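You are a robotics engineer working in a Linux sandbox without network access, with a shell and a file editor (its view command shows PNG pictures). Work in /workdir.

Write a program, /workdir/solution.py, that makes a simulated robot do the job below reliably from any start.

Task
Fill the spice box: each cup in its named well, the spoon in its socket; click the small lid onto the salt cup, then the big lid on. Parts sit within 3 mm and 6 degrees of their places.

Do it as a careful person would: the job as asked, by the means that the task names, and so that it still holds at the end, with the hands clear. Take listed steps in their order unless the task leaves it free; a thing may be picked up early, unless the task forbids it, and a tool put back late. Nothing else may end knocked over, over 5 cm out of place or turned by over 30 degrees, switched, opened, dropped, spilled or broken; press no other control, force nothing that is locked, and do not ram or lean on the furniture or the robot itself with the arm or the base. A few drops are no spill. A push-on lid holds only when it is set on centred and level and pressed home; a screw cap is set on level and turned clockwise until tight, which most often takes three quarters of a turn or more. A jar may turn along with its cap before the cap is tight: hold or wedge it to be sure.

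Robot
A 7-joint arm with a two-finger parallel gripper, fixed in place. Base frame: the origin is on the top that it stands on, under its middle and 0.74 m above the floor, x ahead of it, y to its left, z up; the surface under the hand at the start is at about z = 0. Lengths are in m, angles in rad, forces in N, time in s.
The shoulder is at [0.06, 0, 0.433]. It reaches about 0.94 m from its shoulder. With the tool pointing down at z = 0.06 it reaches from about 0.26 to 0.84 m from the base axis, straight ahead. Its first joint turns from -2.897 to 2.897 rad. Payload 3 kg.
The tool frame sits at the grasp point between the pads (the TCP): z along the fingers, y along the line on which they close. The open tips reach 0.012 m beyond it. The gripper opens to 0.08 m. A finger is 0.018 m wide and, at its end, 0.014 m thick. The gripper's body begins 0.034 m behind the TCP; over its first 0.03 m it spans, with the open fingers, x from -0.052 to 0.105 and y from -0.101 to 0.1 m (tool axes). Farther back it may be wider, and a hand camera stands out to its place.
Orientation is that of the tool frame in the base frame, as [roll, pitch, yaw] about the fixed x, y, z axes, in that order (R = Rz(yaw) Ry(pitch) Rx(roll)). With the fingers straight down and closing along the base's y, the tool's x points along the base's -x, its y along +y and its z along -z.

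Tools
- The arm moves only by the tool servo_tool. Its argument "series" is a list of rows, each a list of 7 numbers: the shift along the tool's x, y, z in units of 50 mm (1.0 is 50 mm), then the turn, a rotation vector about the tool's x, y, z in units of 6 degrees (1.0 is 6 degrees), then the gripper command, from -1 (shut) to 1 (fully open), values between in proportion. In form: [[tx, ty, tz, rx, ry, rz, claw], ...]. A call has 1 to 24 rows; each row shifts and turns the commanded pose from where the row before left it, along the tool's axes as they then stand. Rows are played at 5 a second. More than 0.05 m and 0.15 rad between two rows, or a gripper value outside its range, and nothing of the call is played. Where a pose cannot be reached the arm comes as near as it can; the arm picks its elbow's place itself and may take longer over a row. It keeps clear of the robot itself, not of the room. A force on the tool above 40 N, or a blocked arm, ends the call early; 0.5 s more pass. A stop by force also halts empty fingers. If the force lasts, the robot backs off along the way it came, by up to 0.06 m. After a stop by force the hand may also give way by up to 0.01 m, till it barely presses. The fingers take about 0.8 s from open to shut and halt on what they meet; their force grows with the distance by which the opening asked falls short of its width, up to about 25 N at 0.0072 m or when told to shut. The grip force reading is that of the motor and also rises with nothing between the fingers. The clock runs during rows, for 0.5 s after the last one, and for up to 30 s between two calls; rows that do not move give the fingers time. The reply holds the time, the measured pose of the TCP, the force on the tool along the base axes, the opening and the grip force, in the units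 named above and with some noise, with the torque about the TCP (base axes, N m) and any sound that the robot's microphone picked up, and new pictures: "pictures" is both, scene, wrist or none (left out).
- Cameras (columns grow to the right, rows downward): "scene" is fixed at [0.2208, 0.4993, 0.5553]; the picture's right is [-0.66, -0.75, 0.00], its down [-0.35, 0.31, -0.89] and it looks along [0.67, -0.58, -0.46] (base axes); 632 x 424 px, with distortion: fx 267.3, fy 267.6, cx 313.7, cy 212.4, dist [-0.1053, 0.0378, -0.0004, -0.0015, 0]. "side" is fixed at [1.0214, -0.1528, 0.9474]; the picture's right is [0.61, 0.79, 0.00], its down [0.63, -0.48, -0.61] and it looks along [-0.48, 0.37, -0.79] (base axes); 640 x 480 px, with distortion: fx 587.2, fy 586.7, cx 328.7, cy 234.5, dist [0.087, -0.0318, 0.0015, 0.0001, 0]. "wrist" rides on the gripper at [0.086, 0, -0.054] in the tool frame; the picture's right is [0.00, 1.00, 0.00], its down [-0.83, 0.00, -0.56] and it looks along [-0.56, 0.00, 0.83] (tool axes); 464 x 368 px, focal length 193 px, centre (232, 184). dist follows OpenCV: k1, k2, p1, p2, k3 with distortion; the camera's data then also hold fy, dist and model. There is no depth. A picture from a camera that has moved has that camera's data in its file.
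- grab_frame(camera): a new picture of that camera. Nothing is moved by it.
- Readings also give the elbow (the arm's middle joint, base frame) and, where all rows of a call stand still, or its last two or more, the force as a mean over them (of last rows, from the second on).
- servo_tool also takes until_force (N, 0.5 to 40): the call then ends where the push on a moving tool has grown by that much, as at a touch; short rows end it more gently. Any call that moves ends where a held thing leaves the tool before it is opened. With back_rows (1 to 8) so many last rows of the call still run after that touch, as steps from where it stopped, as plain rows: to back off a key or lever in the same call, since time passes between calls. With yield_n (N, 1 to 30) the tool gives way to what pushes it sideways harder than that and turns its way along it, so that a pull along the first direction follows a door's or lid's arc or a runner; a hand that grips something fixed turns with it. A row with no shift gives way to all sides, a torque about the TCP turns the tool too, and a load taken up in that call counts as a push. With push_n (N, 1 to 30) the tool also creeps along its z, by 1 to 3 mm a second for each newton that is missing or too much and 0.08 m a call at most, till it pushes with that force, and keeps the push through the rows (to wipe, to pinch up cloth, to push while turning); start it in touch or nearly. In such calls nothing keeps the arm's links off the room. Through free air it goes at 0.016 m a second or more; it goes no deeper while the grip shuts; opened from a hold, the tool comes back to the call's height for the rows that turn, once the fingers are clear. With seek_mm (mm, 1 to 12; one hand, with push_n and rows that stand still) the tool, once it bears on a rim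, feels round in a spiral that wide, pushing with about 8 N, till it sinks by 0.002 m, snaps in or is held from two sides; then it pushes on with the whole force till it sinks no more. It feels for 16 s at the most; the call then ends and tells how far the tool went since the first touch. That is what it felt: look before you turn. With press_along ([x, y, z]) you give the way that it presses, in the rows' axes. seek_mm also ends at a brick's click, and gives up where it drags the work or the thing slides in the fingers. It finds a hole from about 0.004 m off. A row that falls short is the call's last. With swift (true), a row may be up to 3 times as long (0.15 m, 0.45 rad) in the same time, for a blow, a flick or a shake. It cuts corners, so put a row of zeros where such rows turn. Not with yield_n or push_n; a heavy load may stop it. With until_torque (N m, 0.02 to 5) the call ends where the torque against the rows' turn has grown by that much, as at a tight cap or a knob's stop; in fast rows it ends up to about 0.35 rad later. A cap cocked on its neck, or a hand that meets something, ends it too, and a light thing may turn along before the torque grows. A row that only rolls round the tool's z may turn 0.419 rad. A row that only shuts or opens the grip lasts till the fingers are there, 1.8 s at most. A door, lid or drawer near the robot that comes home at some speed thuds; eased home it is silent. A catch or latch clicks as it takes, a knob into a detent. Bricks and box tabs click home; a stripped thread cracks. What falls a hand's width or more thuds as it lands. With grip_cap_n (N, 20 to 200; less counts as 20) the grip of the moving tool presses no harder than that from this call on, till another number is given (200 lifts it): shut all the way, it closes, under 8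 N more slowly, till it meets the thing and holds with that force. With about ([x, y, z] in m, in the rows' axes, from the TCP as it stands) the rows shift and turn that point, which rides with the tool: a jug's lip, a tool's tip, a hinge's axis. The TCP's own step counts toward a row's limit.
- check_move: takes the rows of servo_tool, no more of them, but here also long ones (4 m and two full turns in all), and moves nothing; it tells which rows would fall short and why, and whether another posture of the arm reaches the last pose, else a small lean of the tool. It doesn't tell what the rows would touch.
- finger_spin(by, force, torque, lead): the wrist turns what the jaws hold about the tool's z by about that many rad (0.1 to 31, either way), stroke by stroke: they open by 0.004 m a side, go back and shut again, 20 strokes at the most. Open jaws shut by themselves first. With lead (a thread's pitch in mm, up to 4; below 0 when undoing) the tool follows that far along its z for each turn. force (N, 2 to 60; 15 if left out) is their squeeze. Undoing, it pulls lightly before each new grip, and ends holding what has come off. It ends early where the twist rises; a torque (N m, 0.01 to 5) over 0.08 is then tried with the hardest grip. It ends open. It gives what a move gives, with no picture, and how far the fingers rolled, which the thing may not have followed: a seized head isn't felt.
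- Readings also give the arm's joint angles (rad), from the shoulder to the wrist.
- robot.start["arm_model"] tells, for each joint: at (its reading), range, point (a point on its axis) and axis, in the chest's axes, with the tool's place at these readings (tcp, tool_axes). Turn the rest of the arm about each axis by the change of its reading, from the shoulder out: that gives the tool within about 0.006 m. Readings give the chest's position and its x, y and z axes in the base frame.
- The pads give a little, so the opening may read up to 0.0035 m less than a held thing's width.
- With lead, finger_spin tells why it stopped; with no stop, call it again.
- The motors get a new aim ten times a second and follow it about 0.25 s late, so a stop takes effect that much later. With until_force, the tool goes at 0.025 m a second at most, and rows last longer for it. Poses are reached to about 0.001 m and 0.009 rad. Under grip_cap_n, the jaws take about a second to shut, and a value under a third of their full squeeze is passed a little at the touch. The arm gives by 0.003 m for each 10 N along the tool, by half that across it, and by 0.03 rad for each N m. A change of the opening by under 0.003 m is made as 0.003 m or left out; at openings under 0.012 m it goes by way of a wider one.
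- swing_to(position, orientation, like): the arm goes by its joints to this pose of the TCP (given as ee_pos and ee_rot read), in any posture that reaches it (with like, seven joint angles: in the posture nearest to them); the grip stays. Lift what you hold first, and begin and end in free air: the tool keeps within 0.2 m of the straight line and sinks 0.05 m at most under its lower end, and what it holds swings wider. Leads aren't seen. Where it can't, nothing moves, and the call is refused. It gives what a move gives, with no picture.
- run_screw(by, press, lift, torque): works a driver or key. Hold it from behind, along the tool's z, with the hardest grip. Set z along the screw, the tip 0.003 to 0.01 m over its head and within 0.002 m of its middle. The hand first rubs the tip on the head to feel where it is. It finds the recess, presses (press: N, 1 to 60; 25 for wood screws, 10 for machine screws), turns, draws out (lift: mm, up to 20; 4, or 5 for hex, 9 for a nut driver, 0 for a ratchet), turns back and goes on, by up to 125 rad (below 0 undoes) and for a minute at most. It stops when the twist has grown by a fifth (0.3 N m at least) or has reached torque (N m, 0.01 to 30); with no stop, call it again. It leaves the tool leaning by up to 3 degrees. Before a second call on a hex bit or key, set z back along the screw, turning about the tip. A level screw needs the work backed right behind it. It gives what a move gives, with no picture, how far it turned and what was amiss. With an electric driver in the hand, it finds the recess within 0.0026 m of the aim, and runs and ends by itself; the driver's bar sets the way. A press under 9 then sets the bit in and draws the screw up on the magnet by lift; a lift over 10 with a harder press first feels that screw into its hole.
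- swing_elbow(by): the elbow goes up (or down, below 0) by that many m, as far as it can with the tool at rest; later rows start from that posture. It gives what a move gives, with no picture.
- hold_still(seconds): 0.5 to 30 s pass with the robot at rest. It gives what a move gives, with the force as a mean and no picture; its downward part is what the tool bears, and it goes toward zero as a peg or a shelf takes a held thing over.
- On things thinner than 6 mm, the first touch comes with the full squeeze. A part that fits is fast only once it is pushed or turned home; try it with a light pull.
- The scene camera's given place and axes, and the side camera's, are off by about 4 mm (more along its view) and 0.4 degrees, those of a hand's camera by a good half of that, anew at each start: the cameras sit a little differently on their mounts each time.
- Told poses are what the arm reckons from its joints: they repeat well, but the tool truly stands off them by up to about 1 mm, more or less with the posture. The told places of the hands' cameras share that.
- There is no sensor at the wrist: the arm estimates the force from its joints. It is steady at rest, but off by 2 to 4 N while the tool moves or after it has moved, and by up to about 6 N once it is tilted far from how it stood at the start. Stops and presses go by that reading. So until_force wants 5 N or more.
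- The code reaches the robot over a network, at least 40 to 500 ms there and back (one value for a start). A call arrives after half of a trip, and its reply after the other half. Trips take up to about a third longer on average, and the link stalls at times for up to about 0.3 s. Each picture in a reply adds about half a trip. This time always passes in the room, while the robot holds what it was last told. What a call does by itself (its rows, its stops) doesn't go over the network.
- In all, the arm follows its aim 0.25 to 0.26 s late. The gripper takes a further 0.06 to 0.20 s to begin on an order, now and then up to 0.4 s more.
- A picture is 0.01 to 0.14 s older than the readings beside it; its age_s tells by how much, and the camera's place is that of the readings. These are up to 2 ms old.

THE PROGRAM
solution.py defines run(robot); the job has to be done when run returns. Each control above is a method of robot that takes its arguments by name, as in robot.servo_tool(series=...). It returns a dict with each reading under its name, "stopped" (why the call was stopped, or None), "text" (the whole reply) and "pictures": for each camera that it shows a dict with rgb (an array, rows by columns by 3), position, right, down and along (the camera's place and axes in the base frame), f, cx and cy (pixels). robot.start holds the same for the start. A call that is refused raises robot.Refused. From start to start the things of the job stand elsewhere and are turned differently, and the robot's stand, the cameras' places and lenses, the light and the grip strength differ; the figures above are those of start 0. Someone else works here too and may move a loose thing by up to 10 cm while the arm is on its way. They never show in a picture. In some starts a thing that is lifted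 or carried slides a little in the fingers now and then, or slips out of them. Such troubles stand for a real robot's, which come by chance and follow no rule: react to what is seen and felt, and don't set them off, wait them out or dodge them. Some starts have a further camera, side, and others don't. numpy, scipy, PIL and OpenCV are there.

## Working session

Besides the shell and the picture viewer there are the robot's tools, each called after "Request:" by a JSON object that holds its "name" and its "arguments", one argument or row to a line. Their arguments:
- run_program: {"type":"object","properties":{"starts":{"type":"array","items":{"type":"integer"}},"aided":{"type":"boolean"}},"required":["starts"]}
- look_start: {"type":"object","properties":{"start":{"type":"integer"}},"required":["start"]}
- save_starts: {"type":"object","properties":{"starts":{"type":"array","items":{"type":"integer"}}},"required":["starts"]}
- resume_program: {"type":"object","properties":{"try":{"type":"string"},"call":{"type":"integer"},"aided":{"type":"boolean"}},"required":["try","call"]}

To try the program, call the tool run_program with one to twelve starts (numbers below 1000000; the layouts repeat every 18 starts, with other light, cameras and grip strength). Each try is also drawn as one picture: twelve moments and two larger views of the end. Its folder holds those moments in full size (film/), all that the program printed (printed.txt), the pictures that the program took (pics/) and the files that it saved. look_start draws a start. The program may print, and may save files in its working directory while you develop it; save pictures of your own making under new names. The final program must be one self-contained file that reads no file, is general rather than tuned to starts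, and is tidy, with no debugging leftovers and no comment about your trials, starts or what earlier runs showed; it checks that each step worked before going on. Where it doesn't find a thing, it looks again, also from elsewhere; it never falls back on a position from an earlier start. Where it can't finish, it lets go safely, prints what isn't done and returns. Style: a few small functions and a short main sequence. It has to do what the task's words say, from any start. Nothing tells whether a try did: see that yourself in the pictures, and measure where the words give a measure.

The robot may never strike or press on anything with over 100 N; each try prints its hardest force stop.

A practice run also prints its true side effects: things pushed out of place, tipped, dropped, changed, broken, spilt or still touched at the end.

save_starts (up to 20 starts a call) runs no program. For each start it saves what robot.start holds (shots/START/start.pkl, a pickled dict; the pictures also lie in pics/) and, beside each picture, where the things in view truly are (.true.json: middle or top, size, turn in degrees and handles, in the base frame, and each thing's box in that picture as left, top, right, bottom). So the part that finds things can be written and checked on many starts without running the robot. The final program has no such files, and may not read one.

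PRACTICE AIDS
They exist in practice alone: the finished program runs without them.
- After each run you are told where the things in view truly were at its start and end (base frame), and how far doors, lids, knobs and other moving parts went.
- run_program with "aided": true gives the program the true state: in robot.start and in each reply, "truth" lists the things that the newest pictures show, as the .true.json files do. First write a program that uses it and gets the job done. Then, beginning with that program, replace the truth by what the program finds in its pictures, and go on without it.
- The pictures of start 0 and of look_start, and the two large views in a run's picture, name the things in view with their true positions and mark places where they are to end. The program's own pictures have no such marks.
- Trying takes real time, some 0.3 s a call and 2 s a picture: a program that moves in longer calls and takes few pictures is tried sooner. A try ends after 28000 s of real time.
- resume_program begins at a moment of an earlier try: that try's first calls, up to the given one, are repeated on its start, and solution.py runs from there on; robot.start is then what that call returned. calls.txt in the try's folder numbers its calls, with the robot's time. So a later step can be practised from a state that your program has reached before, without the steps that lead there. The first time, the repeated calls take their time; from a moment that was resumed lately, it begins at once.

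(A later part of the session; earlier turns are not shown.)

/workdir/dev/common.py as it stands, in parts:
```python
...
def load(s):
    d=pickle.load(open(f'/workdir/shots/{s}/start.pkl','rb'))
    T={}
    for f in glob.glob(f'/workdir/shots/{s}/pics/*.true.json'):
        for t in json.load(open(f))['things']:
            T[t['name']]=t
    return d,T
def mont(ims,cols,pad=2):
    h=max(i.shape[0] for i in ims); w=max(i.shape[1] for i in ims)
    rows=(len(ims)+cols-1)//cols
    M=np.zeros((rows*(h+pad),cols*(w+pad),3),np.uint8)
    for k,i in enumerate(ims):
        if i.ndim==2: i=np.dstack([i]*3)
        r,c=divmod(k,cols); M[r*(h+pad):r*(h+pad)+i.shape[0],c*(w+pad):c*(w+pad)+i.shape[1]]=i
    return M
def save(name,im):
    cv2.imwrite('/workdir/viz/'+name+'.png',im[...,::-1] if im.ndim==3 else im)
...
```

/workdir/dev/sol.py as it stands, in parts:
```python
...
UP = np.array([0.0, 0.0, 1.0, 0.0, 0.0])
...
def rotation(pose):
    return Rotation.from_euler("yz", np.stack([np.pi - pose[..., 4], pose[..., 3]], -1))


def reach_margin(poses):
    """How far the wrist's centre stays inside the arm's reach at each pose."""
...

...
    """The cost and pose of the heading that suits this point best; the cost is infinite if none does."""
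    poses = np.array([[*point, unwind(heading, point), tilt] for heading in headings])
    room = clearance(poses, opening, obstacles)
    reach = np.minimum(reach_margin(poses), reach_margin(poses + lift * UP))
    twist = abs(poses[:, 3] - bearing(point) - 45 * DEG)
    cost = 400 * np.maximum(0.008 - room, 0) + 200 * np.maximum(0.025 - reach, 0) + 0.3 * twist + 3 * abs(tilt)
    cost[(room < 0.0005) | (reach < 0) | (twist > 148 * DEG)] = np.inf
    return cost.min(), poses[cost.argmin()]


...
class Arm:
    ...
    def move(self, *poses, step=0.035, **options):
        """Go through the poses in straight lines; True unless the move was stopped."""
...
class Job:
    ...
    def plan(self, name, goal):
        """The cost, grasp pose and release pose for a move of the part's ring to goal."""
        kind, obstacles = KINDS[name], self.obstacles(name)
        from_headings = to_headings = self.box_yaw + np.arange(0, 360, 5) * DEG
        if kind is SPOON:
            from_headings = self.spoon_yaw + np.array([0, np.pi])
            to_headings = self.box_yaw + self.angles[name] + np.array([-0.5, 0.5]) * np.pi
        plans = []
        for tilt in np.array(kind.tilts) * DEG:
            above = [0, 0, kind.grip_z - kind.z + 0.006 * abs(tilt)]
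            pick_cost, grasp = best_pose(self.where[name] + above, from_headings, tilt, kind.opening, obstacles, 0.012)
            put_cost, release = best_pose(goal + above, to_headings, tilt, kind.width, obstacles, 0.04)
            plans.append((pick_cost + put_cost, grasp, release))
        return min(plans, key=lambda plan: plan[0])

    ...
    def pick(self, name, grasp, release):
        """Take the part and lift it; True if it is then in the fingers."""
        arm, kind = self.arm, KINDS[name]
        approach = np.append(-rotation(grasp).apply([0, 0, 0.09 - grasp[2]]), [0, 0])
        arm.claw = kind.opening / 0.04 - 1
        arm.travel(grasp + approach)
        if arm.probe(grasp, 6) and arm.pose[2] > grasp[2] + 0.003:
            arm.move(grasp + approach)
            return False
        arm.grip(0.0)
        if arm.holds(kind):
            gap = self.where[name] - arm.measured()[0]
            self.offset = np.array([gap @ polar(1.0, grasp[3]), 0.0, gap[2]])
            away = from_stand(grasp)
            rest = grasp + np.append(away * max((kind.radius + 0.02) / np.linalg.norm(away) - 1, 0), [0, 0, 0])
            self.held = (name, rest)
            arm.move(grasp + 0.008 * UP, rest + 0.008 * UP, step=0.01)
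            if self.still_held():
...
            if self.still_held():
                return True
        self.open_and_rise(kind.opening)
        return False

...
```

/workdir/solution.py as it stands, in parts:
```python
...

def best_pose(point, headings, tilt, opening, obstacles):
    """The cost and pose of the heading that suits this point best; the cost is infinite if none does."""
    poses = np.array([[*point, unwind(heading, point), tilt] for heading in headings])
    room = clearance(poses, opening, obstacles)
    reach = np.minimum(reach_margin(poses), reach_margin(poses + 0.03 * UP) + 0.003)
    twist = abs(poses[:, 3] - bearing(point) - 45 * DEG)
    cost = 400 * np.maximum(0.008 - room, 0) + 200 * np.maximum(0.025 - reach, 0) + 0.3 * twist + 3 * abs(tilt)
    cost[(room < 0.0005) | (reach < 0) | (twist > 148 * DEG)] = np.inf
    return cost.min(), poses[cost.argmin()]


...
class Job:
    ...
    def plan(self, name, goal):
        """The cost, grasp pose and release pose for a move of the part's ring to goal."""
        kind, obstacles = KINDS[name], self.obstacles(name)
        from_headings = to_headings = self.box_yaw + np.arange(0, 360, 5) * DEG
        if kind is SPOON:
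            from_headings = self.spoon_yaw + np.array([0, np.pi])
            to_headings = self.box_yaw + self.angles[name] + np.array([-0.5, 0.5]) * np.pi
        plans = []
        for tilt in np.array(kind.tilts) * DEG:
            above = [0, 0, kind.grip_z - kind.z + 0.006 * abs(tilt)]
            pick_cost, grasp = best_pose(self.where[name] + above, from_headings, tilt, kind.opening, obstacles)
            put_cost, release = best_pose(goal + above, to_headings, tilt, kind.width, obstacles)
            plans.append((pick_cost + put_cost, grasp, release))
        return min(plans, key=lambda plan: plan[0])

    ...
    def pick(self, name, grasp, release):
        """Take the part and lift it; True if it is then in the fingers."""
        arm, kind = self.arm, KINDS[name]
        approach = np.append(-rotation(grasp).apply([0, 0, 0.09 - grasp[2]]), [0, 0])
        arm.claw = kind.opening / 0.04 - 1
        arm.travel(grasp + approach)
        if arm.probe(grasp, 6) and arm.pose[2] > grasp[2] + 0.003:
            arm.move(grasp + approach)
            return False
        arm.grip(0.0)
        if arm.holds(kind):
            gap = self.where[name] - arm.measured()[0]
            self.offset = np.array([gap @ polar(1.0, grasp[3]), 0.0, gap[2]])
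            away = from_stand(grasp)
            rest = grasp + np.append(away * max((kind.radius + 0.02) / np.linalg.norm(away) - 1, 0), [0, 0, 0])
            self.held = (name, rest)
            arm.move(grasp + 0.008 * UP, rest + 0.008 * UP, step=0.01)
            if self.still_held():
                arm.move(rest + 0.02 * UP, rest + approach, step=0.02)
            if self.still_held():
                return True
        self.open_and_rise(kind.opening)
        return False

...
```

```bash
        e = {k: v for k, v in rep.items() if k not in ("text", "truth", "arm_model")}
        e.update(what=what, tag=_S["tag"], n=s.n, opts={k: v for k, v in kw.items() if k != "series"})
        if rep.get("pictures"):
            e["truth"] = dict(_TR)
            if j: e.update(where=dict(j.where), yaw=j.box_yaw, angles=dict(j.angles), placed=list(j.placed), mount=j.arm.mount.copy(), pose=j.arm.pose.copy(), offset=j.offset.copy(), held=j.held and j.held[0])
        _LOG.append(e)
        if rep.get("stopped") and "row's line" not in rep["stopped"]: _P("  STOP", rep["stopped"][:90], rep["ee_pos"])
        if rep.get("heard"): _P("  heard", rep["heard"])
        return rep
    def __getattr__(s, name):
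        def call(**kw):
            s.n += 1
            return s.note(getattr(s.r, name)(**kw), name, kw)
        return call
def _err(name, p):
    t = _TR.get(_N[name])
    return "" if t is None else "err %s" % ((np.array(p[:2]) - t["centre"][:2]) * 1000).round(1)
def _hook(cls, name, after=None, tag=False):
    old = getattr(cls, name)
    def new(self, *a, **k):
        prev = _S["tag"]
        if isinstance(self, Job): _S["job"] = self
        if tag: _S["tag"] = name + " " + (a[0] if a and isinstance(a[0], str) else "")
        try: out = old(self, *a, **k)
        finally: _S["tag"] = prev
        if after: after(self, a, out)
        return out
    setattr(cls, name, new)
_d = lambda p: "%s h%+.0f t%+.0f r%.3f" % (p[:3].round(4), np.degrees(p[3] - bearing(p)), np.degrees(p[4]), apart(p, SHOULDER))
_hook(Job, "survey", lambda s, a, o: _P("SURVEY", {n: _err(n, p)[4:] for n, p in s.where.items()}, {n: round(np.degrees(v + s.box_yaw)) for n, v in s.angles.items()}), True)
_hook(Job, "calibrate", lambda s, a, o: _P("mount", (s.arm.mount[:3] * 1000).round(2), np.degrees(s.arm.mount[3:]).round(2), _err("box", s.where["box"])))
_hook(Job, "search", lambda s, a, o: _P("  SEARCH", a[0], s.where[a[0]]), True)
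_hook(Job, "measure_box", lambda s, a, o: _P("  box", s.where["box"][:2], "%.2f" % np.degrees(s.box_yaw), _err("box", s.where["box"])), True)
_hook(Job, "measure_part", lambda s, a, o: _P("PART", a[0], s.where[a[0]], _err(a[0], s.where[a[0]]), "yaw %.0f" % np.degrees(s.spoon_yaw) if a[0] == "spoon" else ""), True)
_hook(Job, "pick", lambda s, a, o: _P("  pick", "ok" if o else "FAILED", _d(a[1]), "->", _d(a[2]), "off", (s.offset * 1000).round(1), "q", np.round(s.arm.reply["joint angles"], 1)), True)
_hook(Job, "measure_held", lambda s, a, o: _P("  held", (s.offset * 1000).round(1)))
_hook(Job, "seat", lambda s, a, o: _P("  seat", "ok" if o else "FAILED"))
_hook(Job, "put", None, True)
_hook(Job, "set_down", lambda s, a, o: _P("  SETDOWN", _d(a[0])), True)
_hook(Arm, "take_measured", lambda s, a, o: _P("  resync", _d(s.pose)) if _S["job"] else None)
_hook(Arm, "probe", lambda s, a, o: _P("    probe", a[1], "touch" if o else "free", ((s.measured()[0] - a[0][:3]) * 1000).round(1), "F", s.reply["ft_force"]) if (o or not _S["tag"].startswith("pick")) else None)
_run = run
def run(robot):
    try: _run(_Proxy(robot))
    except Exception:
        _P(_tb.format_exc()); print(_tb.format_exc()[-400:])
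    finally: _pk.dump(_LOG, open("log.pkl", "wb"))
E
cat > mk.sh <<'E'
#!/bin/sh
cat /workdir/dev/sol.py /workdir/dev/wrap.py > /workdir/solution.py
E
chmod +x mk.sh; ./mk.sh
cat > t3.py <<'E'
from common import load
import sol, numpy as np, time, types
from sol import *
N = {**{n: n + " cup" for n in SPICES}, "spoon": "spice spoon", "box": "spice box", "small lid": "small lid", "big lid": "big lid"}
ANG=dict(turmeric=0,mustard=60,lentils=120,fennel=180,chilli=240,cumin=300,spoon=90)
d_=lambda p:"h%+4.0f t%+3.0f r%.3f"%(np.degrees(p[3]-bearing(p)),np.degrees(p[4]),apart(p,SHOULDER))
for s in range(18):
    d,T=load(s); j=Job(types.SimpleNamespace(start=d))
    j.where={n:at(T[N[n]]['centre'],KINDS[n].z) for n in KINDS}; j.box_yaw=T['spice box']['yaw']*DEG; j.spoon_yaw=T['spice spoon']['yaw']*DEG
    j.angles={n:a*DEG for n,a in ANG.items()}
    t=time.time(); out=[]
    for k in range(10):
        n=j.next_cup() if k<7 else ("spoon","small lid","big lid")[k-7]
        for i in range(3):
            try: g,r,spot=j.route(n)
            except Stuck as e: out.append(str(e)); break
            if g[4]!=0 or spot is not None: out.append(f"{n} {d_(g)} > {d_(r)}"+(" STAGE" if spot is not None else ""))
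            if n in SPICES: j.vacant.append(j.where[n])
            if spot is None: break
            j.where[n]=spot
        j.placed.append(n); j.where[n]=j.place_of(n)
    print(s,round(time.time()-t,1),' | '.join(out))
E
python t3.py
```

```text
0 3.3 chilli h +32 t-10 r0.242 > h +73 t-10 r0.555 | fennel h +31 t-25 r0.193 > h +19 t-25 r0.503 | big lid h+178 t-40 r0.856 > h +46 t-40 r0.567
1 3.4 chilli h +42 t-15 r0.234 > h +71 t-15 r0.528 | fennel h +28 t-20 r0.209 > h +16 t-20 r0.478 | big lid h+165 t-25 r0.813 > h +44 t-25 r0.543
2 4.1 chilli h +28 t-20 r0.209 > h +80 t-20 r0.556 | mustard h  +6 t-10 r0.235 > h +77 t-10 r0.571 | the fennel is out of the hand's reach | big lid h+177 t-35 r0.828 > h +43 t-35 r0.560
3 3.4 turmeric h +45 t+10 r0.477 > h+131 t+10 r0.253 | mustard h +85 t-15 r0.745 > h +16 t-15 r0.228 | spoon h -42 t-10 r0.467 > h -34 t-10 r0.236 | big lid h+176 t+15 r0.291 > h +82 t+15 r0.293
4 3.6 chilli h +28 t-15 r0.226 > h+100 t-15 r0.349 | turmeric h+159 t+15 r0.224 > h +25 t+15 r0.403 | lentils h +26 t-20 r0.209 > h -37 t-20 r0.288 | spoon h +63 t -5 r0.289 > h +15 t -5 r0.310
5 3.8 chilli h +42 t-15 r0.234 > h +83 t-15 r0.540 | fennel h +28 t-20 r0.209 > h +29 t-20 r0.482 | big lid h+166 t-25 r0.813 > h +46 t-25 r0.541
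6 4.9 chilli h +27 t-20 r0.209 > h +77 t-20 r0.556 | mustard h  +5 t-10 r0.235 > h +73 t-10 r0.579 | the fennel is out of the hand's reach | big lid h+178 t-35 r0.850 > h +45 t-35 r0.564
7 3.6 big lid h +45 t +5 r0.760 > h +44 t +5 r0.514
8 3.7 chilli h  +4 t-10 r0.235 > h +83 t-10 r0.521 | fennel h -30 t-15 r0.225 > h +29 t-15 r0.463
9 4.2 lentils h +44 t -5 r0.258 > h -31 t -5 r0.487 | chilli h +38 t-25 r0.197 > h +81 t-25 r0.537 | mustard h  -6 t -5 r0.251 > h +77 t -5 r0.550 | fennel h +43 t-40 r0.157 > h +47 t-40 r0.324 STAGE | big lid h +29 t+15 r0.790 > h +44 t+15 r0.539
10 3.7 chilli h  +4 t-10 r0.235 > h +88 t-10 r0.521 | fennel h -30 t-15 r0.225 > h +34 t-15 r0.460 | big lid h +33 t+20 r0.798 > h +45 t+20 r0.517
11 3.9 chilli h +26 t-20 r0.209 > h +72 t-20 r0.545 | mustard h  +4 t-10 r0.235 > h +69 t-10 r0.580 | the fennel is out of the hand's reach | big lid h+169 t-35 r0.825 > h +45 t-35 r0.559
12 3.4 fennel h +22 t+10 r0.781 > h -22 t+10 r0.439 | mustard h+176 t-30 r0.825 > h +40 t-30 r0.324
13 3.3 salt h +45 t +5 r0.758 > h +46 t +5 r0.411 | fennel h+168 t-20 r0.805 > h+142 t-20 r0.461 | mustard h+177 t-30 r0.835 > h +19 t-30 r0.347
14 3.4 chilli h +46 t-10 r0.246 > h +81 t-10 r0.558 | fennel h +25 t-20 r0.210 > h +28 t-20 r0.501 | big lid h+180 t-35 r0.834 > h +44 t-35 r0.561
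15 3.4 chilli h +43 t-15 r0.234 > h +80 t-15 r0.527 | fennel h +24 t-20 r0.209 > h +26 t-20 r0.470 | big lid h +13 t+15 r0.794 > h +43 t+15 r0.531
16 3.4 lentils h +11 t -5 r0.252 > h -43 t -5 r0.491 | chilli h  +4 t-20 r0.201 > h +70 t-20 r0.518 | fennel h +38 t-30 r0.179 > h +15 t-30 r0.469 | big lid h +18 t+20 r0.803 > h +43 t+20 r0.534
17 3.8 chilli h -19 t-10 r0.240 > h +86 t-10 r0.558 | fennel h +46 t-30 r0.212 > h +33 t-30 r0.498 | big lid h+164 t-30 r0.819 > h +44 t-30 r0.555
```

```bash
cd /workdir/dev; python - <<'E'
import re
s=open('sol.py').read()
s=s.replace('''def best_pose(point, headings, tilt, opening, obstacles):
    """The cost and pose of the heading that suits this point best; the cost is infinite if none does."""''','''def best_pose(point, headings, tilt, opening, obstacles, lift):
    """The cost and pose of the heading that suits this point best; the cost is infinite if none does."""''')
s=s.replace("reach_margin(poses + 0.03 * UP) + 0.003)","reach_margin(poses + lift * UP))")
s=s.replace("from_headings, tilt, kind.opening, obstacles)","from_headings, tilt, kind.opening, obstacles, 0.012)")
s=s.replace("to_headings, tilt, kind.width, obstacles)","to_headings, tilt, kind.width, obstacles, 0.04)")
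s=s.replace("arm.move(rest + 0.02 * UP, rest + approach, step=0.02)","arm.move(rest + 0.012 * UP, rest + approach, step=0.02)")
open('sol.py','w').write(s)
E
python t3.py | sed -n '3p;4p;7p;10p;12p'; ./mk.sh
```

```text
2 4.0 chilli h  +3 t-15 r0.209 > h +80 t-15 r0.556 | mustard h +46 t-10 r0.235 > h +77 t-10 r0.571 | fennel h+178 t+25 r0.149 > h +47 t+25 r0.336 STAGE | big lid h+177 t-35 r0.828 > h +43 t-35 r0.560
3 4.0 turmeric h +45 t-15 r0.477 > h -49 t-15 r0.253 | mustard h +90 t-20 r0.745 > h +16 t-20 r0.228 | spoon h -42 t +0 r0.467 > h -20 t +0 r0.550 STAGE | spoon h -29 t +0 r0.550 > h -25 t +0 r0.477 STAGE | spoon h -34 t +0 r0.477 > h -20 t +0 r0.550 STAGE | big lid h+176 t+15 r0.291 > h +97 t+15 r0.293
6 4.8 chilli h  +2 t-15 r0.209 > h +77 t-15 r0.556 | mustard h +45 t-10 r0.235 > h +73 t-10 r0.579 | fennel h+177 t+25 r0.149 > h +46 t+25 r0.336 STAGE | big lid h+178 t-35 r0.850 > h +45 t-35 r0.564
9 4.1 chilli h +18 t-20 r0.197 > h +81 t-20 r0.537 | mustard h +44 t -5 r0.251 > h +77 t -5 r0.550 | fennel h +43 t-40 r0.157 > h +47 t-40 r0.324 STAGE | big lid h +29 t+15 r0.790 > h +44 t+15 r0.539
11 3.9 chilli h  +6 t-15 r0.209 > h +72 t-15 r0.545 | mustard h +44 t-10 r0.235 > h +69 t-10 r0.580 | fennel h+181 t+25 r0.149 > h +45 t+25 r0.336 STAGE | big lid h+169 t-35 r0.825 > h +45 t-35 r0.559
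```

Request:
{"name": "run_program", "arguments": {
  "starts": [7,10],
  "aided": true
}}

```text
start 7: the program ran to its end; ended at 323 s after 178 calls; force stops 0; side effects: none; picture: runs/010_start7/film.png
truly, at the start (base frame, m): spice box middle [0.505, -0.258, 0.027], turned -1.0 degrees; salt cup middle [0.093, -0.358, 0.026], turned -2.0 degrees; turmeric cup middle [0.267, -0.269, 0.026], turned -2.0 degrees; mustard cup middle [0.008, -0.355, 0.026], turned -2.0 degrees; lentils cup middle [0.182, -0.266, 0.026], turned -2.0 degrees; fennel cup middle [0.012, -0.259, 0.026], turned -2.0 degrees; chilli cup middle [0.097, -0.262, 0.026], turned -2.0 degrees; cumin cup middle [0.178, -0.362, 0.026], turned -2.0 degrees; spice spoon middle [0.315, -0.319, 0.032], turned -2.0 degrees; small lid middle [0.263, -0.367, 0.015], turned -2.0 degrees; big lid middle [0.77, -0.272, 0.024], turned -9.0 degrees
truly, at the end (base frame, m): spice box middle [0.502, -0.259, 0.027], turned -1.0 degrees; salt cup middle [0.503, -0.259, 0.028], turned 53.0 degrees; turmeric cup middle [0.569, -0.26, 0.028], turned 13.0 degrees; mustard cup middle [0.537, -0.201, 0.028], turned 113.0 degrees; lentils cup middle [0.469, -0.2, 0.028], turned -42.0 degrees; fennel cup middle [0.435, -0.258, 0.028], turned 63.0 degrees; chilli cup middle [0.467, -0.317, 0.028], turned 103.0 degrees; cumin cup middle [0.534, -0.317, 0.028], turned -38.0 degrees; spice spoon middle [0.504, -0.173, 0.034], turned -1.0 degrees; small lid middle [0.503, -0.259, 0.053], turned 28.0 degrees; big lid middle [0.502, -0.259, 0.068], turned -18.0 degrees; blue tray middle [0.15, -0.313, 0.014], turned -3.0 degrees

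start 10: the program ran to its end; ended at 184 s after 97 calls; force stops 0; side effects: none; picture: runs/010_start10/film.png
truly, at the start (base frame, m): spice box middle [0.557, 0.141, 0.027], turned 46.0 degrees; salt cup middle [0.334, -0.179, 0.026], turned 45.0 degrees; turmeric cup middle [0.387, 0.009, 0.026], turned 45.0 degrees; mustard cup middle [0.274, -0.239, 0.026], turned 45.0 degrees; lentils cup middle [0.327, -0.051, 0.026], turned 45.0 degrees; fennel cup middle [0.207, -0.171, 0.026], turned 45.0 degrees; chilli cup middle [0.267, -0.111, 0.026], turned 45.0 degrees; cumin cup middle [0.395, -0.119, 0.026], turned 45.0 degrees; spice spoon middle [0.456, 0.011, 0.032], turned 45.0 degrees; small lid middle [0.456, -0.06, 0.015], turned 45.0 degrees; big lid middle [0.795, 0.31, 0.024], turned 26.0 degrees; blue tray middle [0.339, -0.106, 0.014], turned 45.0 degrees
truly, at the end (base frame, m): spice box middle [0.557, 0.142, 0.027], turned 46.0 degrees; salt cup middle [0.556, 0.142, 0.028], turned 109.0 degrees; turmeric cup middle [0.387, 0.009, 0.026], turned 45.0 degrees; mustard cup middle [0.274, -0.239, 0.026], turned 45.0 degrees; lentils cup middle [0.327, -0.051, 0.026], turned 45.0 degrees; fennel cup middle [0.207, -0.171, 0.026], turned 45.0 degrees; chilli cup middle [0.267, -0.111, 0.026], turned 45.0 degrees; cumin cup middle [0.395, -0.119, 0.026], turned 45.0 degrees; spice spoon middle [0.456, 0.011, 0.032], turned 45.0 degrees; small lid middle [0.456, -0.06, 0.015], turned 45.0 degrees; big lid middle [0.795, 0.31, 0.024], turned 26.0 degrees
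Stopped: the salt is nowhere to be seen. Not in place: salt, turmeric, mustard, lentils, fennel, chilli, cumin, spoon, small lid, big lid.
```

```bash
cd /workdir; cut -c1-210 runs/010_start7/dbg.txt; echo; cut -c1-210 runs/010_start10/dbg.txt
```

```text
  24.3 mount [-0.57  0.22  8.67] [-0.1  -0.01 -0.12] err [-0.5 -0.6]
  35.6 SURVEY {'box': '[-0.5 -0.6]', 'big lid': '[ 1.8 -2.1]', 'salt': '[1.1 0. ]', 'turmeric': '[-3.8  1. ]', 'mustard': '[1.5 2.5]', 'lentils': '[-3.4  0.8]', 'fennel': '[1.6 0.6]', 'chilli': '[-2.9 -0.5]', '
  39.4 PART salt [ 0.0934 -0.3582  0.0468] err [ 0.4 -0.2] 
  47.7   pick ok [ 0.0934 -0.3582  0.0443] h+44 t+0 r0.360 -> [ 0.5045 -0.2586  0.047 ] h+44 t+0 r0.514 off [0.1 0.  3.4] q [-1.6  0.4 -0.   2.7 -0.7 -0.  -0.2]
  52.1   MOVED salt cup [0.093, -0.359, 0.072] [0.526, -0.253, 0.192]
  52.9   box [ 0.5045 -0.2581] 58.79 err [-0.5 -0.1]
  52.9   held [-0.6  0.5  3.1]
  57.9     probe 7 touch [ 0.1 -0.5  5. ] F [-0.9, 1.6, 0.0]
  57.9   seat ok
  66.9 PART fennel [ 0.0123 -0.2588  0.0466] err [0.3 0.2] 
  75.2   pick ok [ 0.0123 -0.2588  0.0441] h+44 t+0 r0.263 -> [ 0.4378 -0.2567  0.047 ] h+43 t+0 r0.457 off [-0.4  0.   2.5] q [-1.5  0.5 -0.4  3.  -0.6 -0.3 -0.2]
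  80.6   MOVED fennel cup [0.012, -0.258, 0.072] [0.51, -0.268, 0.189]
  81.6   MOVED fennel cup [0.51, -0.268, 0.189] [0.526, -0.255, 0.191]
  82.4   box [ 0.5046 -0.2583] 58.83 err [-0.4 -0.3]
  82.4   held [-0.4  0.3  2.6]
  87.8     probe 7 touch [ 0.3 -0.2  5. ] F [-0.6, 1.9, 0.8]
  87.8   seat ok
  93.8 PART turmeric [ 0.2671 -0.2695  0.0468] err [ 0.1 -0.5] 
 102.0   pick ok [ 0.2671 -0.2695  0.0443] h+46 t+0 r0.340 -> [ 0.5713 -0.2597  0.047 ] h+36 t+0 r0.573 off [-0.4  0.   3. ] q [-1.2  0.5  0.1  2.7 -1.2  0.   0.2]
 105.1   MOVED turmeric cup [0.268, -0.27, 0.072] [0.527, -0.255, 0.191]
 105.9   box [ 0.5046 -0.2583] 58.91 err [-0.4  0.7]
 105.9   held [-0.1  0.3  2.6]
 111.2     probe 7 touch [0.3 0.1 4.9] F [0.1, 1.9, -0.2]
 111.2   seat ok
 120.1   resync [ 0.0336 -0.3821  0.1556] h+43 t+0 r0.383
 121.6 PART mustard [ 0.0089 -0.3548  0.0468] err [0.9 0.2] 
 129.9   pick ok [ 0.0089 -0.3548  0.0443] h+47 t+0 r0.358 -> [ 0.5391 -0.2012  0.047 ] h+92 t+0 r0.520 off [0.7 0.  3.1] q [-1.8  0.4 -0.   2.7 -0.7 -0.  -0.3]
 135.1   MOVED mustard cup [0.009, -0.354, 0.072] [0.512, -0.236, 0.191]
 135.1   resync [ 0.5118 -0.2359  0.2088] h+97 t-0 r0.510
 136.7   box [ 0.5047 -0.2586] 59.09 err [-0.3  0.4]
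 136.7   held [0.6 0.4 2.6]
 141.6     probe 7 touch [ 1.2  0.1 13.7] F [1.3, 2.1, -1.0]
 144.4     probe 7 touch [ 1.2 -0.1 14.1] F [0.5, 1.9, 0.8]
 147.3     probe 7 touch [ 0.2 -0.9 14.7] F [-0.7, 0.8, -0.4]
 149.9     probe 7 touch [ 1.1 -0.4 13.9] F [1.1, 0.5, -1.5]
 152.6     probe 7 touch [ 0.4 -0.5 14.4] F [-0.9, 0.3, 1.6]
 155.3     probe 7 touch [ 0.9 -0.7 13.4] F [1.0, 1.3, 1.0]
 158.0     probe 7 touch [ 1.4 -0.6 14.5] F [1.5, 1.8, -0.1]
 160.6     probe 7 touch [ 0.8 -0.3 15.7] F [0.8, 1.2, 0.6]
 163.5     probe 7 touch [ 1.2 -0.3 11.3] F [2.0, 2.1, -0.6]
 163.5   seat ok
 170.2   resync [ 0.1284 -0.3021  0.1543] h+41 t+0 r0.310
 171.8 PART chilli [ 0.0975 -0.2625  0.0466] err [ 0.5 -0.5] 
 179.9   pick ok [ 0.0975 -0.2625  0.0441] h+46 t+0 r0.265 -> [ 0.4704 -0.3159  0.047 ] h+107 t+0 r0.518 off [0.8 0.  2.2] q [-1.   0.5 -0.6  2.9 -0.9 -0.3 -0.1]
 184.3   MOVED chilli cup [0.097, -0.263, 0.073] [0.513, -0.237, 0.192]
 185.1   box [ 0.5044 -0.2588] 59.12 err [-0.6  0.2]
 185.1   held [0.5 0.4 2.7]
 187.1   resync [ 0.4698 -0.3162  0.1033] h+107 t+0 r0.518
 190.9     probe 7 touch [-0.1  0.6 13.4] F [0.6, 0.2, -1.6]
 194.0     probe 7 touch [0.2 0.1 5. ] F [-0.2, 0.5, 0.1]
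 194.0   seat ok
 201.2 PART cumin [ 0.1786 -0.3619  0.0467] err [0.6 0.1] 
 209.3   pick ok [ 0.1786 -0.3619  0.0442] h+46 t+0 r0.381 -> [ 0.5368 -0.3171  0.047 ] h-27 t+0 r0.573 off [-0.   0.   3.5] q [-1.5  0.5  0.1  2.6 -0.8  0.1 -0.2]
 212.9   MOVED cumin cup [0.178, -0.362, 0.072] [0.515, -0.278, 0.192]
 213.7   box [ 0.5043 -0.259 ] 59.11 err [-0.7  0. ]
 213.7   held [0.4 0.1 3.4]
 218.9     probe 7 touch [ 0.6 -0.4  4.9] F [-0.7, 1.0, 1.2]
 218.9   seat ok
 225.6 PART lentils [ 0.1824 -0.2657  0.0467] err [0.4 0.3] 
 233.7   pick ok [ 0.1824 -0.2657  0.0442] h+44 t+0 r0.293 -> [ 0.4719 -0.2007  0.047 ] h-35 t+0 r0.458 off [0.3 0.  3.6] q [-0.8  0.5 -0.5  2.8 -1.2 -0.3  0.2]
 237.4   MOVED lentils cup [0.182, -0.266, 0.072] [0.515, -0.278, 0.192]
 238.2   box [ 0.5044 -0.2589] 59.31 err [-0.6  0.1]
 238.2   held [0.7 0.2 3. ]
 243.7     probe 7 touch [0.8 0.2 4.7] F [0.9, 0.2, 1.2]
 243.7   seat ok
 254.0 PART spoon [ 0.3148 -0.3207  0.028 ] err [-0.2 -1.7] yaw 180
 262.9   pick ok [ 0.3148 -0.3207  0.05  ] h+51 t+0 r0.410 -> [ 0.5054 -0.1732  0.067 ] h+21 t+0 r0.478 off [ -0.3   0.  -21.5] q [-1.4  0.5  0.3  2.5 -1.   0.2 -0.2]
 265.7   MOVED spice spoon [0.315, -0.321, 0.071] [0.527, -0.259, 0.191]
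 266.4   box [ 0.5044 -0.2589] 59.34 err [-0.6  0.1]
 270.7     probe 7 free [-0.1  0.3  0. ] F [1.6, -0.5, -0.4]
 270.7   seat ok
 276.8 PART small lid [ 0.2629 -0.3677  0.0135] err [-0.1  0.3] 
 285.9   pick ok [ 0.2629 -0.3677  0.0275] h+45 t+0 r0.420 -> [ 0.5044 -0.2589  0.066 ] h+45 t+0 r0.514 off [ -0.3   0.  -13.6] q [-1.5  0.5  0.3  2.5 -0.9  0.2 -0.1]
 289.1   MOVED small lid [0.263, -0.367, 0.077] [0.526, -0.254, 0.198]
 289.9   box [ 0.5044 -0.2585] 59.37 err [-0.6  0.5]
 289.9   held [ -0.5   0.2 -13.4]
 294.5   heard snap
 294.5     probe 7 touch [0.4 0.  5.7] F [1.6, 0.1, -1.1]
 295.9     probe 24 touch [ 0.4 -0.1 15.7] F [1.1, 0.8, 1.8]
 295.9   seat ok
 300.5   box [ 0.5043 -0.2587] 59.28 err [-0.7  0.3]
 304.4 PART big lid [ 0.7723 -0.2721  0.0203] err [ 2.3 -0.1] 
 312.9   pick ok [ 0.7723 -0.2721  0.0438] h+45 t+5 r0.763 -> [ 0.5043 -0.2587  0.0875] h+44 t+5 r0.514 off [ -0.6   0.  -23.4] q [-0.8  1.3  0.6  1.1 -0.7  0.9 -0.5]
 317.8   heard snap
 317.8     probe 7 touch [1.  0.5 6.1] F [3.5, 0.6, -6.1]
 319.2     probe 24 touch [ 0.2  0.5 15.4] F [-0.6, 2.5, 0.0]
 319.2   seat ok

  32.9 mount [-1.26 -2.34  0.73] [-0.56  0.4  -0.32] err [0.3 4.8]
  44.9   resync [ 0.345  -0.1234  0.3005] h+11 t+0 r0.311
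  52.0   resync [0.5558 0.1461 0.261 ] h-0 t-0 r0.517
  54.3   SEARCH big lid [0.8223 0.3296 0.02  ]
  54.3 SURVEY {'box': '[0.3 4.8]', 'salt': '[-0.1  8.3]', 'turmeric': '[-1.3  8.5]', 'mustard': '[-0.1  9.7]', 'lentils': '[-1.3  7.1]', 'fennel': '[1.4 7.1]', 'chilli': '[-1.3  5.8]', 'cumin': '[-3.9  8.3]', '
  60.0   resync [ 0.3709 -0.1639  0.1575] h+40 t+0 r0.351
  62.3 PART salt [ 0.3323 -0.1752  0.0468] err [-1.7  3.8] 
  72.6   pick ok [ 0.3323 -0.1752  0.0443] h+44 t+0 r0.324 -> [0.5573 0.1458 0.047 ] h+45 t+0 r0.518 off [0.7 0.  2.5] q [-2.4 -0.8  2.2  2.7  1.7  0.6 -1.9]
  77.1   MOVED salt cup [0.334, -0.176, 0.072] [0.571, 0.167, 0.19]
  78.3   box [0.5524 0.1422] 46.54 err [-4.6  1.2]
  78.3   held [-1.9  1.5  4.7]
  80.5   resync [0.5552 0.1428 0.1032] h+45 t-0 r0.515
  85.0     probe 7 touch [-0.2 -0.2 19.7] F [-1.2, 1.2, -0.5]
  87.9     probe 7 touch [-0.1 -0.3 19.7] F [0.4, 1.5, 0.1]
  90.9     probe 7 touch [-0.5  0.3 19.3] F [-0.1, 0.9, 0.0]
  93.8     probe 7 touch [ 0.  -0.6 19.7] F [0.7, 1.4, 2.0]
  97.0     probe 7 touch [ 0.2 -1.1 17.2] F [1.3, -1.2, 1.4]
  99.9     probe 7 touch [-0.1 -0.5 19.2] F [-0.1, 1.0, 0.7]
 102.9     probe 7 touch [ 0.7 -1.2 19.6] F [1.2, -0.9, 0.1]
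 105.9     probe 7 touch [-0.4 -0.5 18. ] F [0.0, 1.2, -0.6]
 108.9     probe 7 touch [ 0.6 -0.7 19.2] F [-0.3, 1.4, 0.5]
 112.1     probe 7 touch [ 1.1 -2.  16.9] F [-0.3, 0.1, 0.0]
 115.0     probe 7 touch [-0.6  0.2 19.5] F [0.0, 1.7, -0.2]
 118.0     probe 7 touch [-0.6  0.  20. ] F [0.9, 1.6, 0.5]
 121.1     probe 7 touch [-0.6 -0.1 15.3] F [0.7, 1.3, -1.3]
 122.3   seat FAILED
 124.2   MOVED salt cup [0.556, 0.141, 0.047] [0.556, 0.142, 0.028]
 124.2   STOP stopped in row 5: the held thing left the tool; the commanded pose is now the measured one [0.5602, 0.1566, 0.1926]
 124.2   resync [0.5602 0.1566 0.1926] h+44 t-0 r0.524
 124.2   resync [0.5602 0.1566 0.1926] h+44 t-0 r0.524
 126.5   box [0.5524 0.1437] 46.56 err [-4.6  1.7]
 136.4   SEARCH salt [0.6132 0.2857 0.0475]
```

```bash
cd /workdir/dev; cat >> common.py <<'E'
def slog(run,start): return pickle.load(open(f'/workdir/runs/{run:03d}_start{start}/log.pkl','rb'))
E
cat > t4.py <<'E'
from common import *
import sol
from sol import *
L=slog(10,7)
for i,e in enumerate(L):
    if 'pose' in e and 'ee_pos' in e:
        r=(Rotation.from_euler('xyz',e['ee_rot']).inv()*rotation(e['pose'])).as_rotvec()
        print(e['tag'][:18].ljust(18),'first',((np.array(L[i-1].get('ee_pos',e['ee_pos']))-e['pose'][:3])*1000).round(1),'then',((np.array(e['ee_pos'])-e['pose'][:3])*1000).round(1),(r*1000).round(0))
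ims=[]
for s in (7,10):
    L=slog(10,s); W=[e for e in L if 'wrist' in e.get('pictures',{}) and e['tag'].startswith('survey')]
    ims+=[e['pictures']['wrist']['rgb'] for e in W[:8]]+[np.zeros((2,2,3),np.uint8)]*(8-len(W[:8]))
save('a',mont(ims,4))
E
python t4.py
```

```text
survey             first [ 0.1  0.4 -0.6] then [-0.   0.4 -0.5] [-1. -5.  4.]
survey             first [-0.1  0.5 -0.2] then [-0.   0.5 -0.2] [-1.  2.  2.]
survey             first [-0.5  0.6  0.4] then [-0.5  0.5  0.3] [ 2.  2. -2.]
survey             first [-0.4  0.2 -0.5] then [-0.3  0.3 -0.5] [-2. -2. -3.]
survey             first [-0.1  0.7  0.1] then [-0.2  0.6  0.3] [-1. -2.  5.]
survey             first [-0.1 -0.1  0.6] then [-0.1 -0.1  0.4] [-1.  0.  4.]
survey             first [ 0.2  0.  -0.5] then [ 0.3 -0.1 -0.5] [ 4.  3. -0.]
measure_part salt  first [-0.2 -0.2 -0.2] then [-0.3 -0.2 -0.1] [-1.  2. -3.]
measure_box        first [ 0.2 -0.1 -1. ] then [-0.1 -0.5 -1. ] [ 2. -0.  2.]
measure_part fenne first [-0.2  0.3 -0.5] then [ 0.   0.1 -0.4] [ 4. -2. -2.]
measure_box        first [ 0.2 -0.3 -0.7] then [ 0.1 -0.4 -0.7] [ 2. -0.  3.]
measure_part turme first [-0.4 -0.3 -0.7] then [-0.1 -0.4 -0.7] [-2. -2.  3.]
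measure_box        first [ 0.5  0.3 -0.7] then [ 0.3  0.2 -0.7] [ 2. -0.  3.]
measure_part musta first [-0.4 -0.  -0.5] then [-0.4 -0.1 -0.4] [ 1. -0.  0.]
measure_box        first [ 0.3 -0.2 -0.3] then [ 0.3 -0.2 -0.3] [ 2. -2. -4.]
measure_part chill first [-0.7  0.1  0.1] then [-0.6  0.2  0.2] [ 8. -2.  5.]
measure_box        first [-0.4  0.6 -0.3] then [-0.2  1.1 -0.8] [4. 2. 2.]
measure_part cumin first [ 0.4  0.4 -0.9] then [ 0.3  0.4 -0.9] [ 4. -0.  3.]
measure_box        first [ 0.   0.3 -0.7] then [-0.1 -0.1 -0.8] [ 4. -0.  2.]
measure_part lenti first [-0.3 -0.3 -0.2] then [-0.  -0.3 -0.2] [ 2. -0.  1.]
measure_box        first [-0.4  0.8 -0.4] then [-0.4  0.7 -0.6] [-2.  0.  5.]
measure_part spoon first [-0.1 -0.5 -0.9] then [ 0.2 -0.4 -0.8] [2. 2. 5.]
measure_part spoon first [ 0.5  0.7 -0.9] then [ 0.3  0.5 -0.9] [2. 2. 5.]
measure_part spoon first [ 0.3 -0.  -0.2] then [ 0.1  0.1 -0.2] [2. 2. 5.]
measure_box        first [-0.2  0.4 -1. ] then [-0.3  0.2 -0.9] [ 4. -0.  7.]
measure_part small first [ 0.3 -0.5 -0.9] then [ 0.6 -0.5 -0.8] [ 4. -0.  3.]
measure_box        first [-0.  -0.2 -0.5] then [-0.  -0.3 -0.6] [4. 7. 2.]
measure_box        first [-0.4  0.4 -0.6] then [-0.3  0.4 -0.8] [-2. -4.  1.]
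measure_part big l first [-0.2  0.4 -0.3] then [-0.4  0.3 -0.3] [6. 2. 1.]
```

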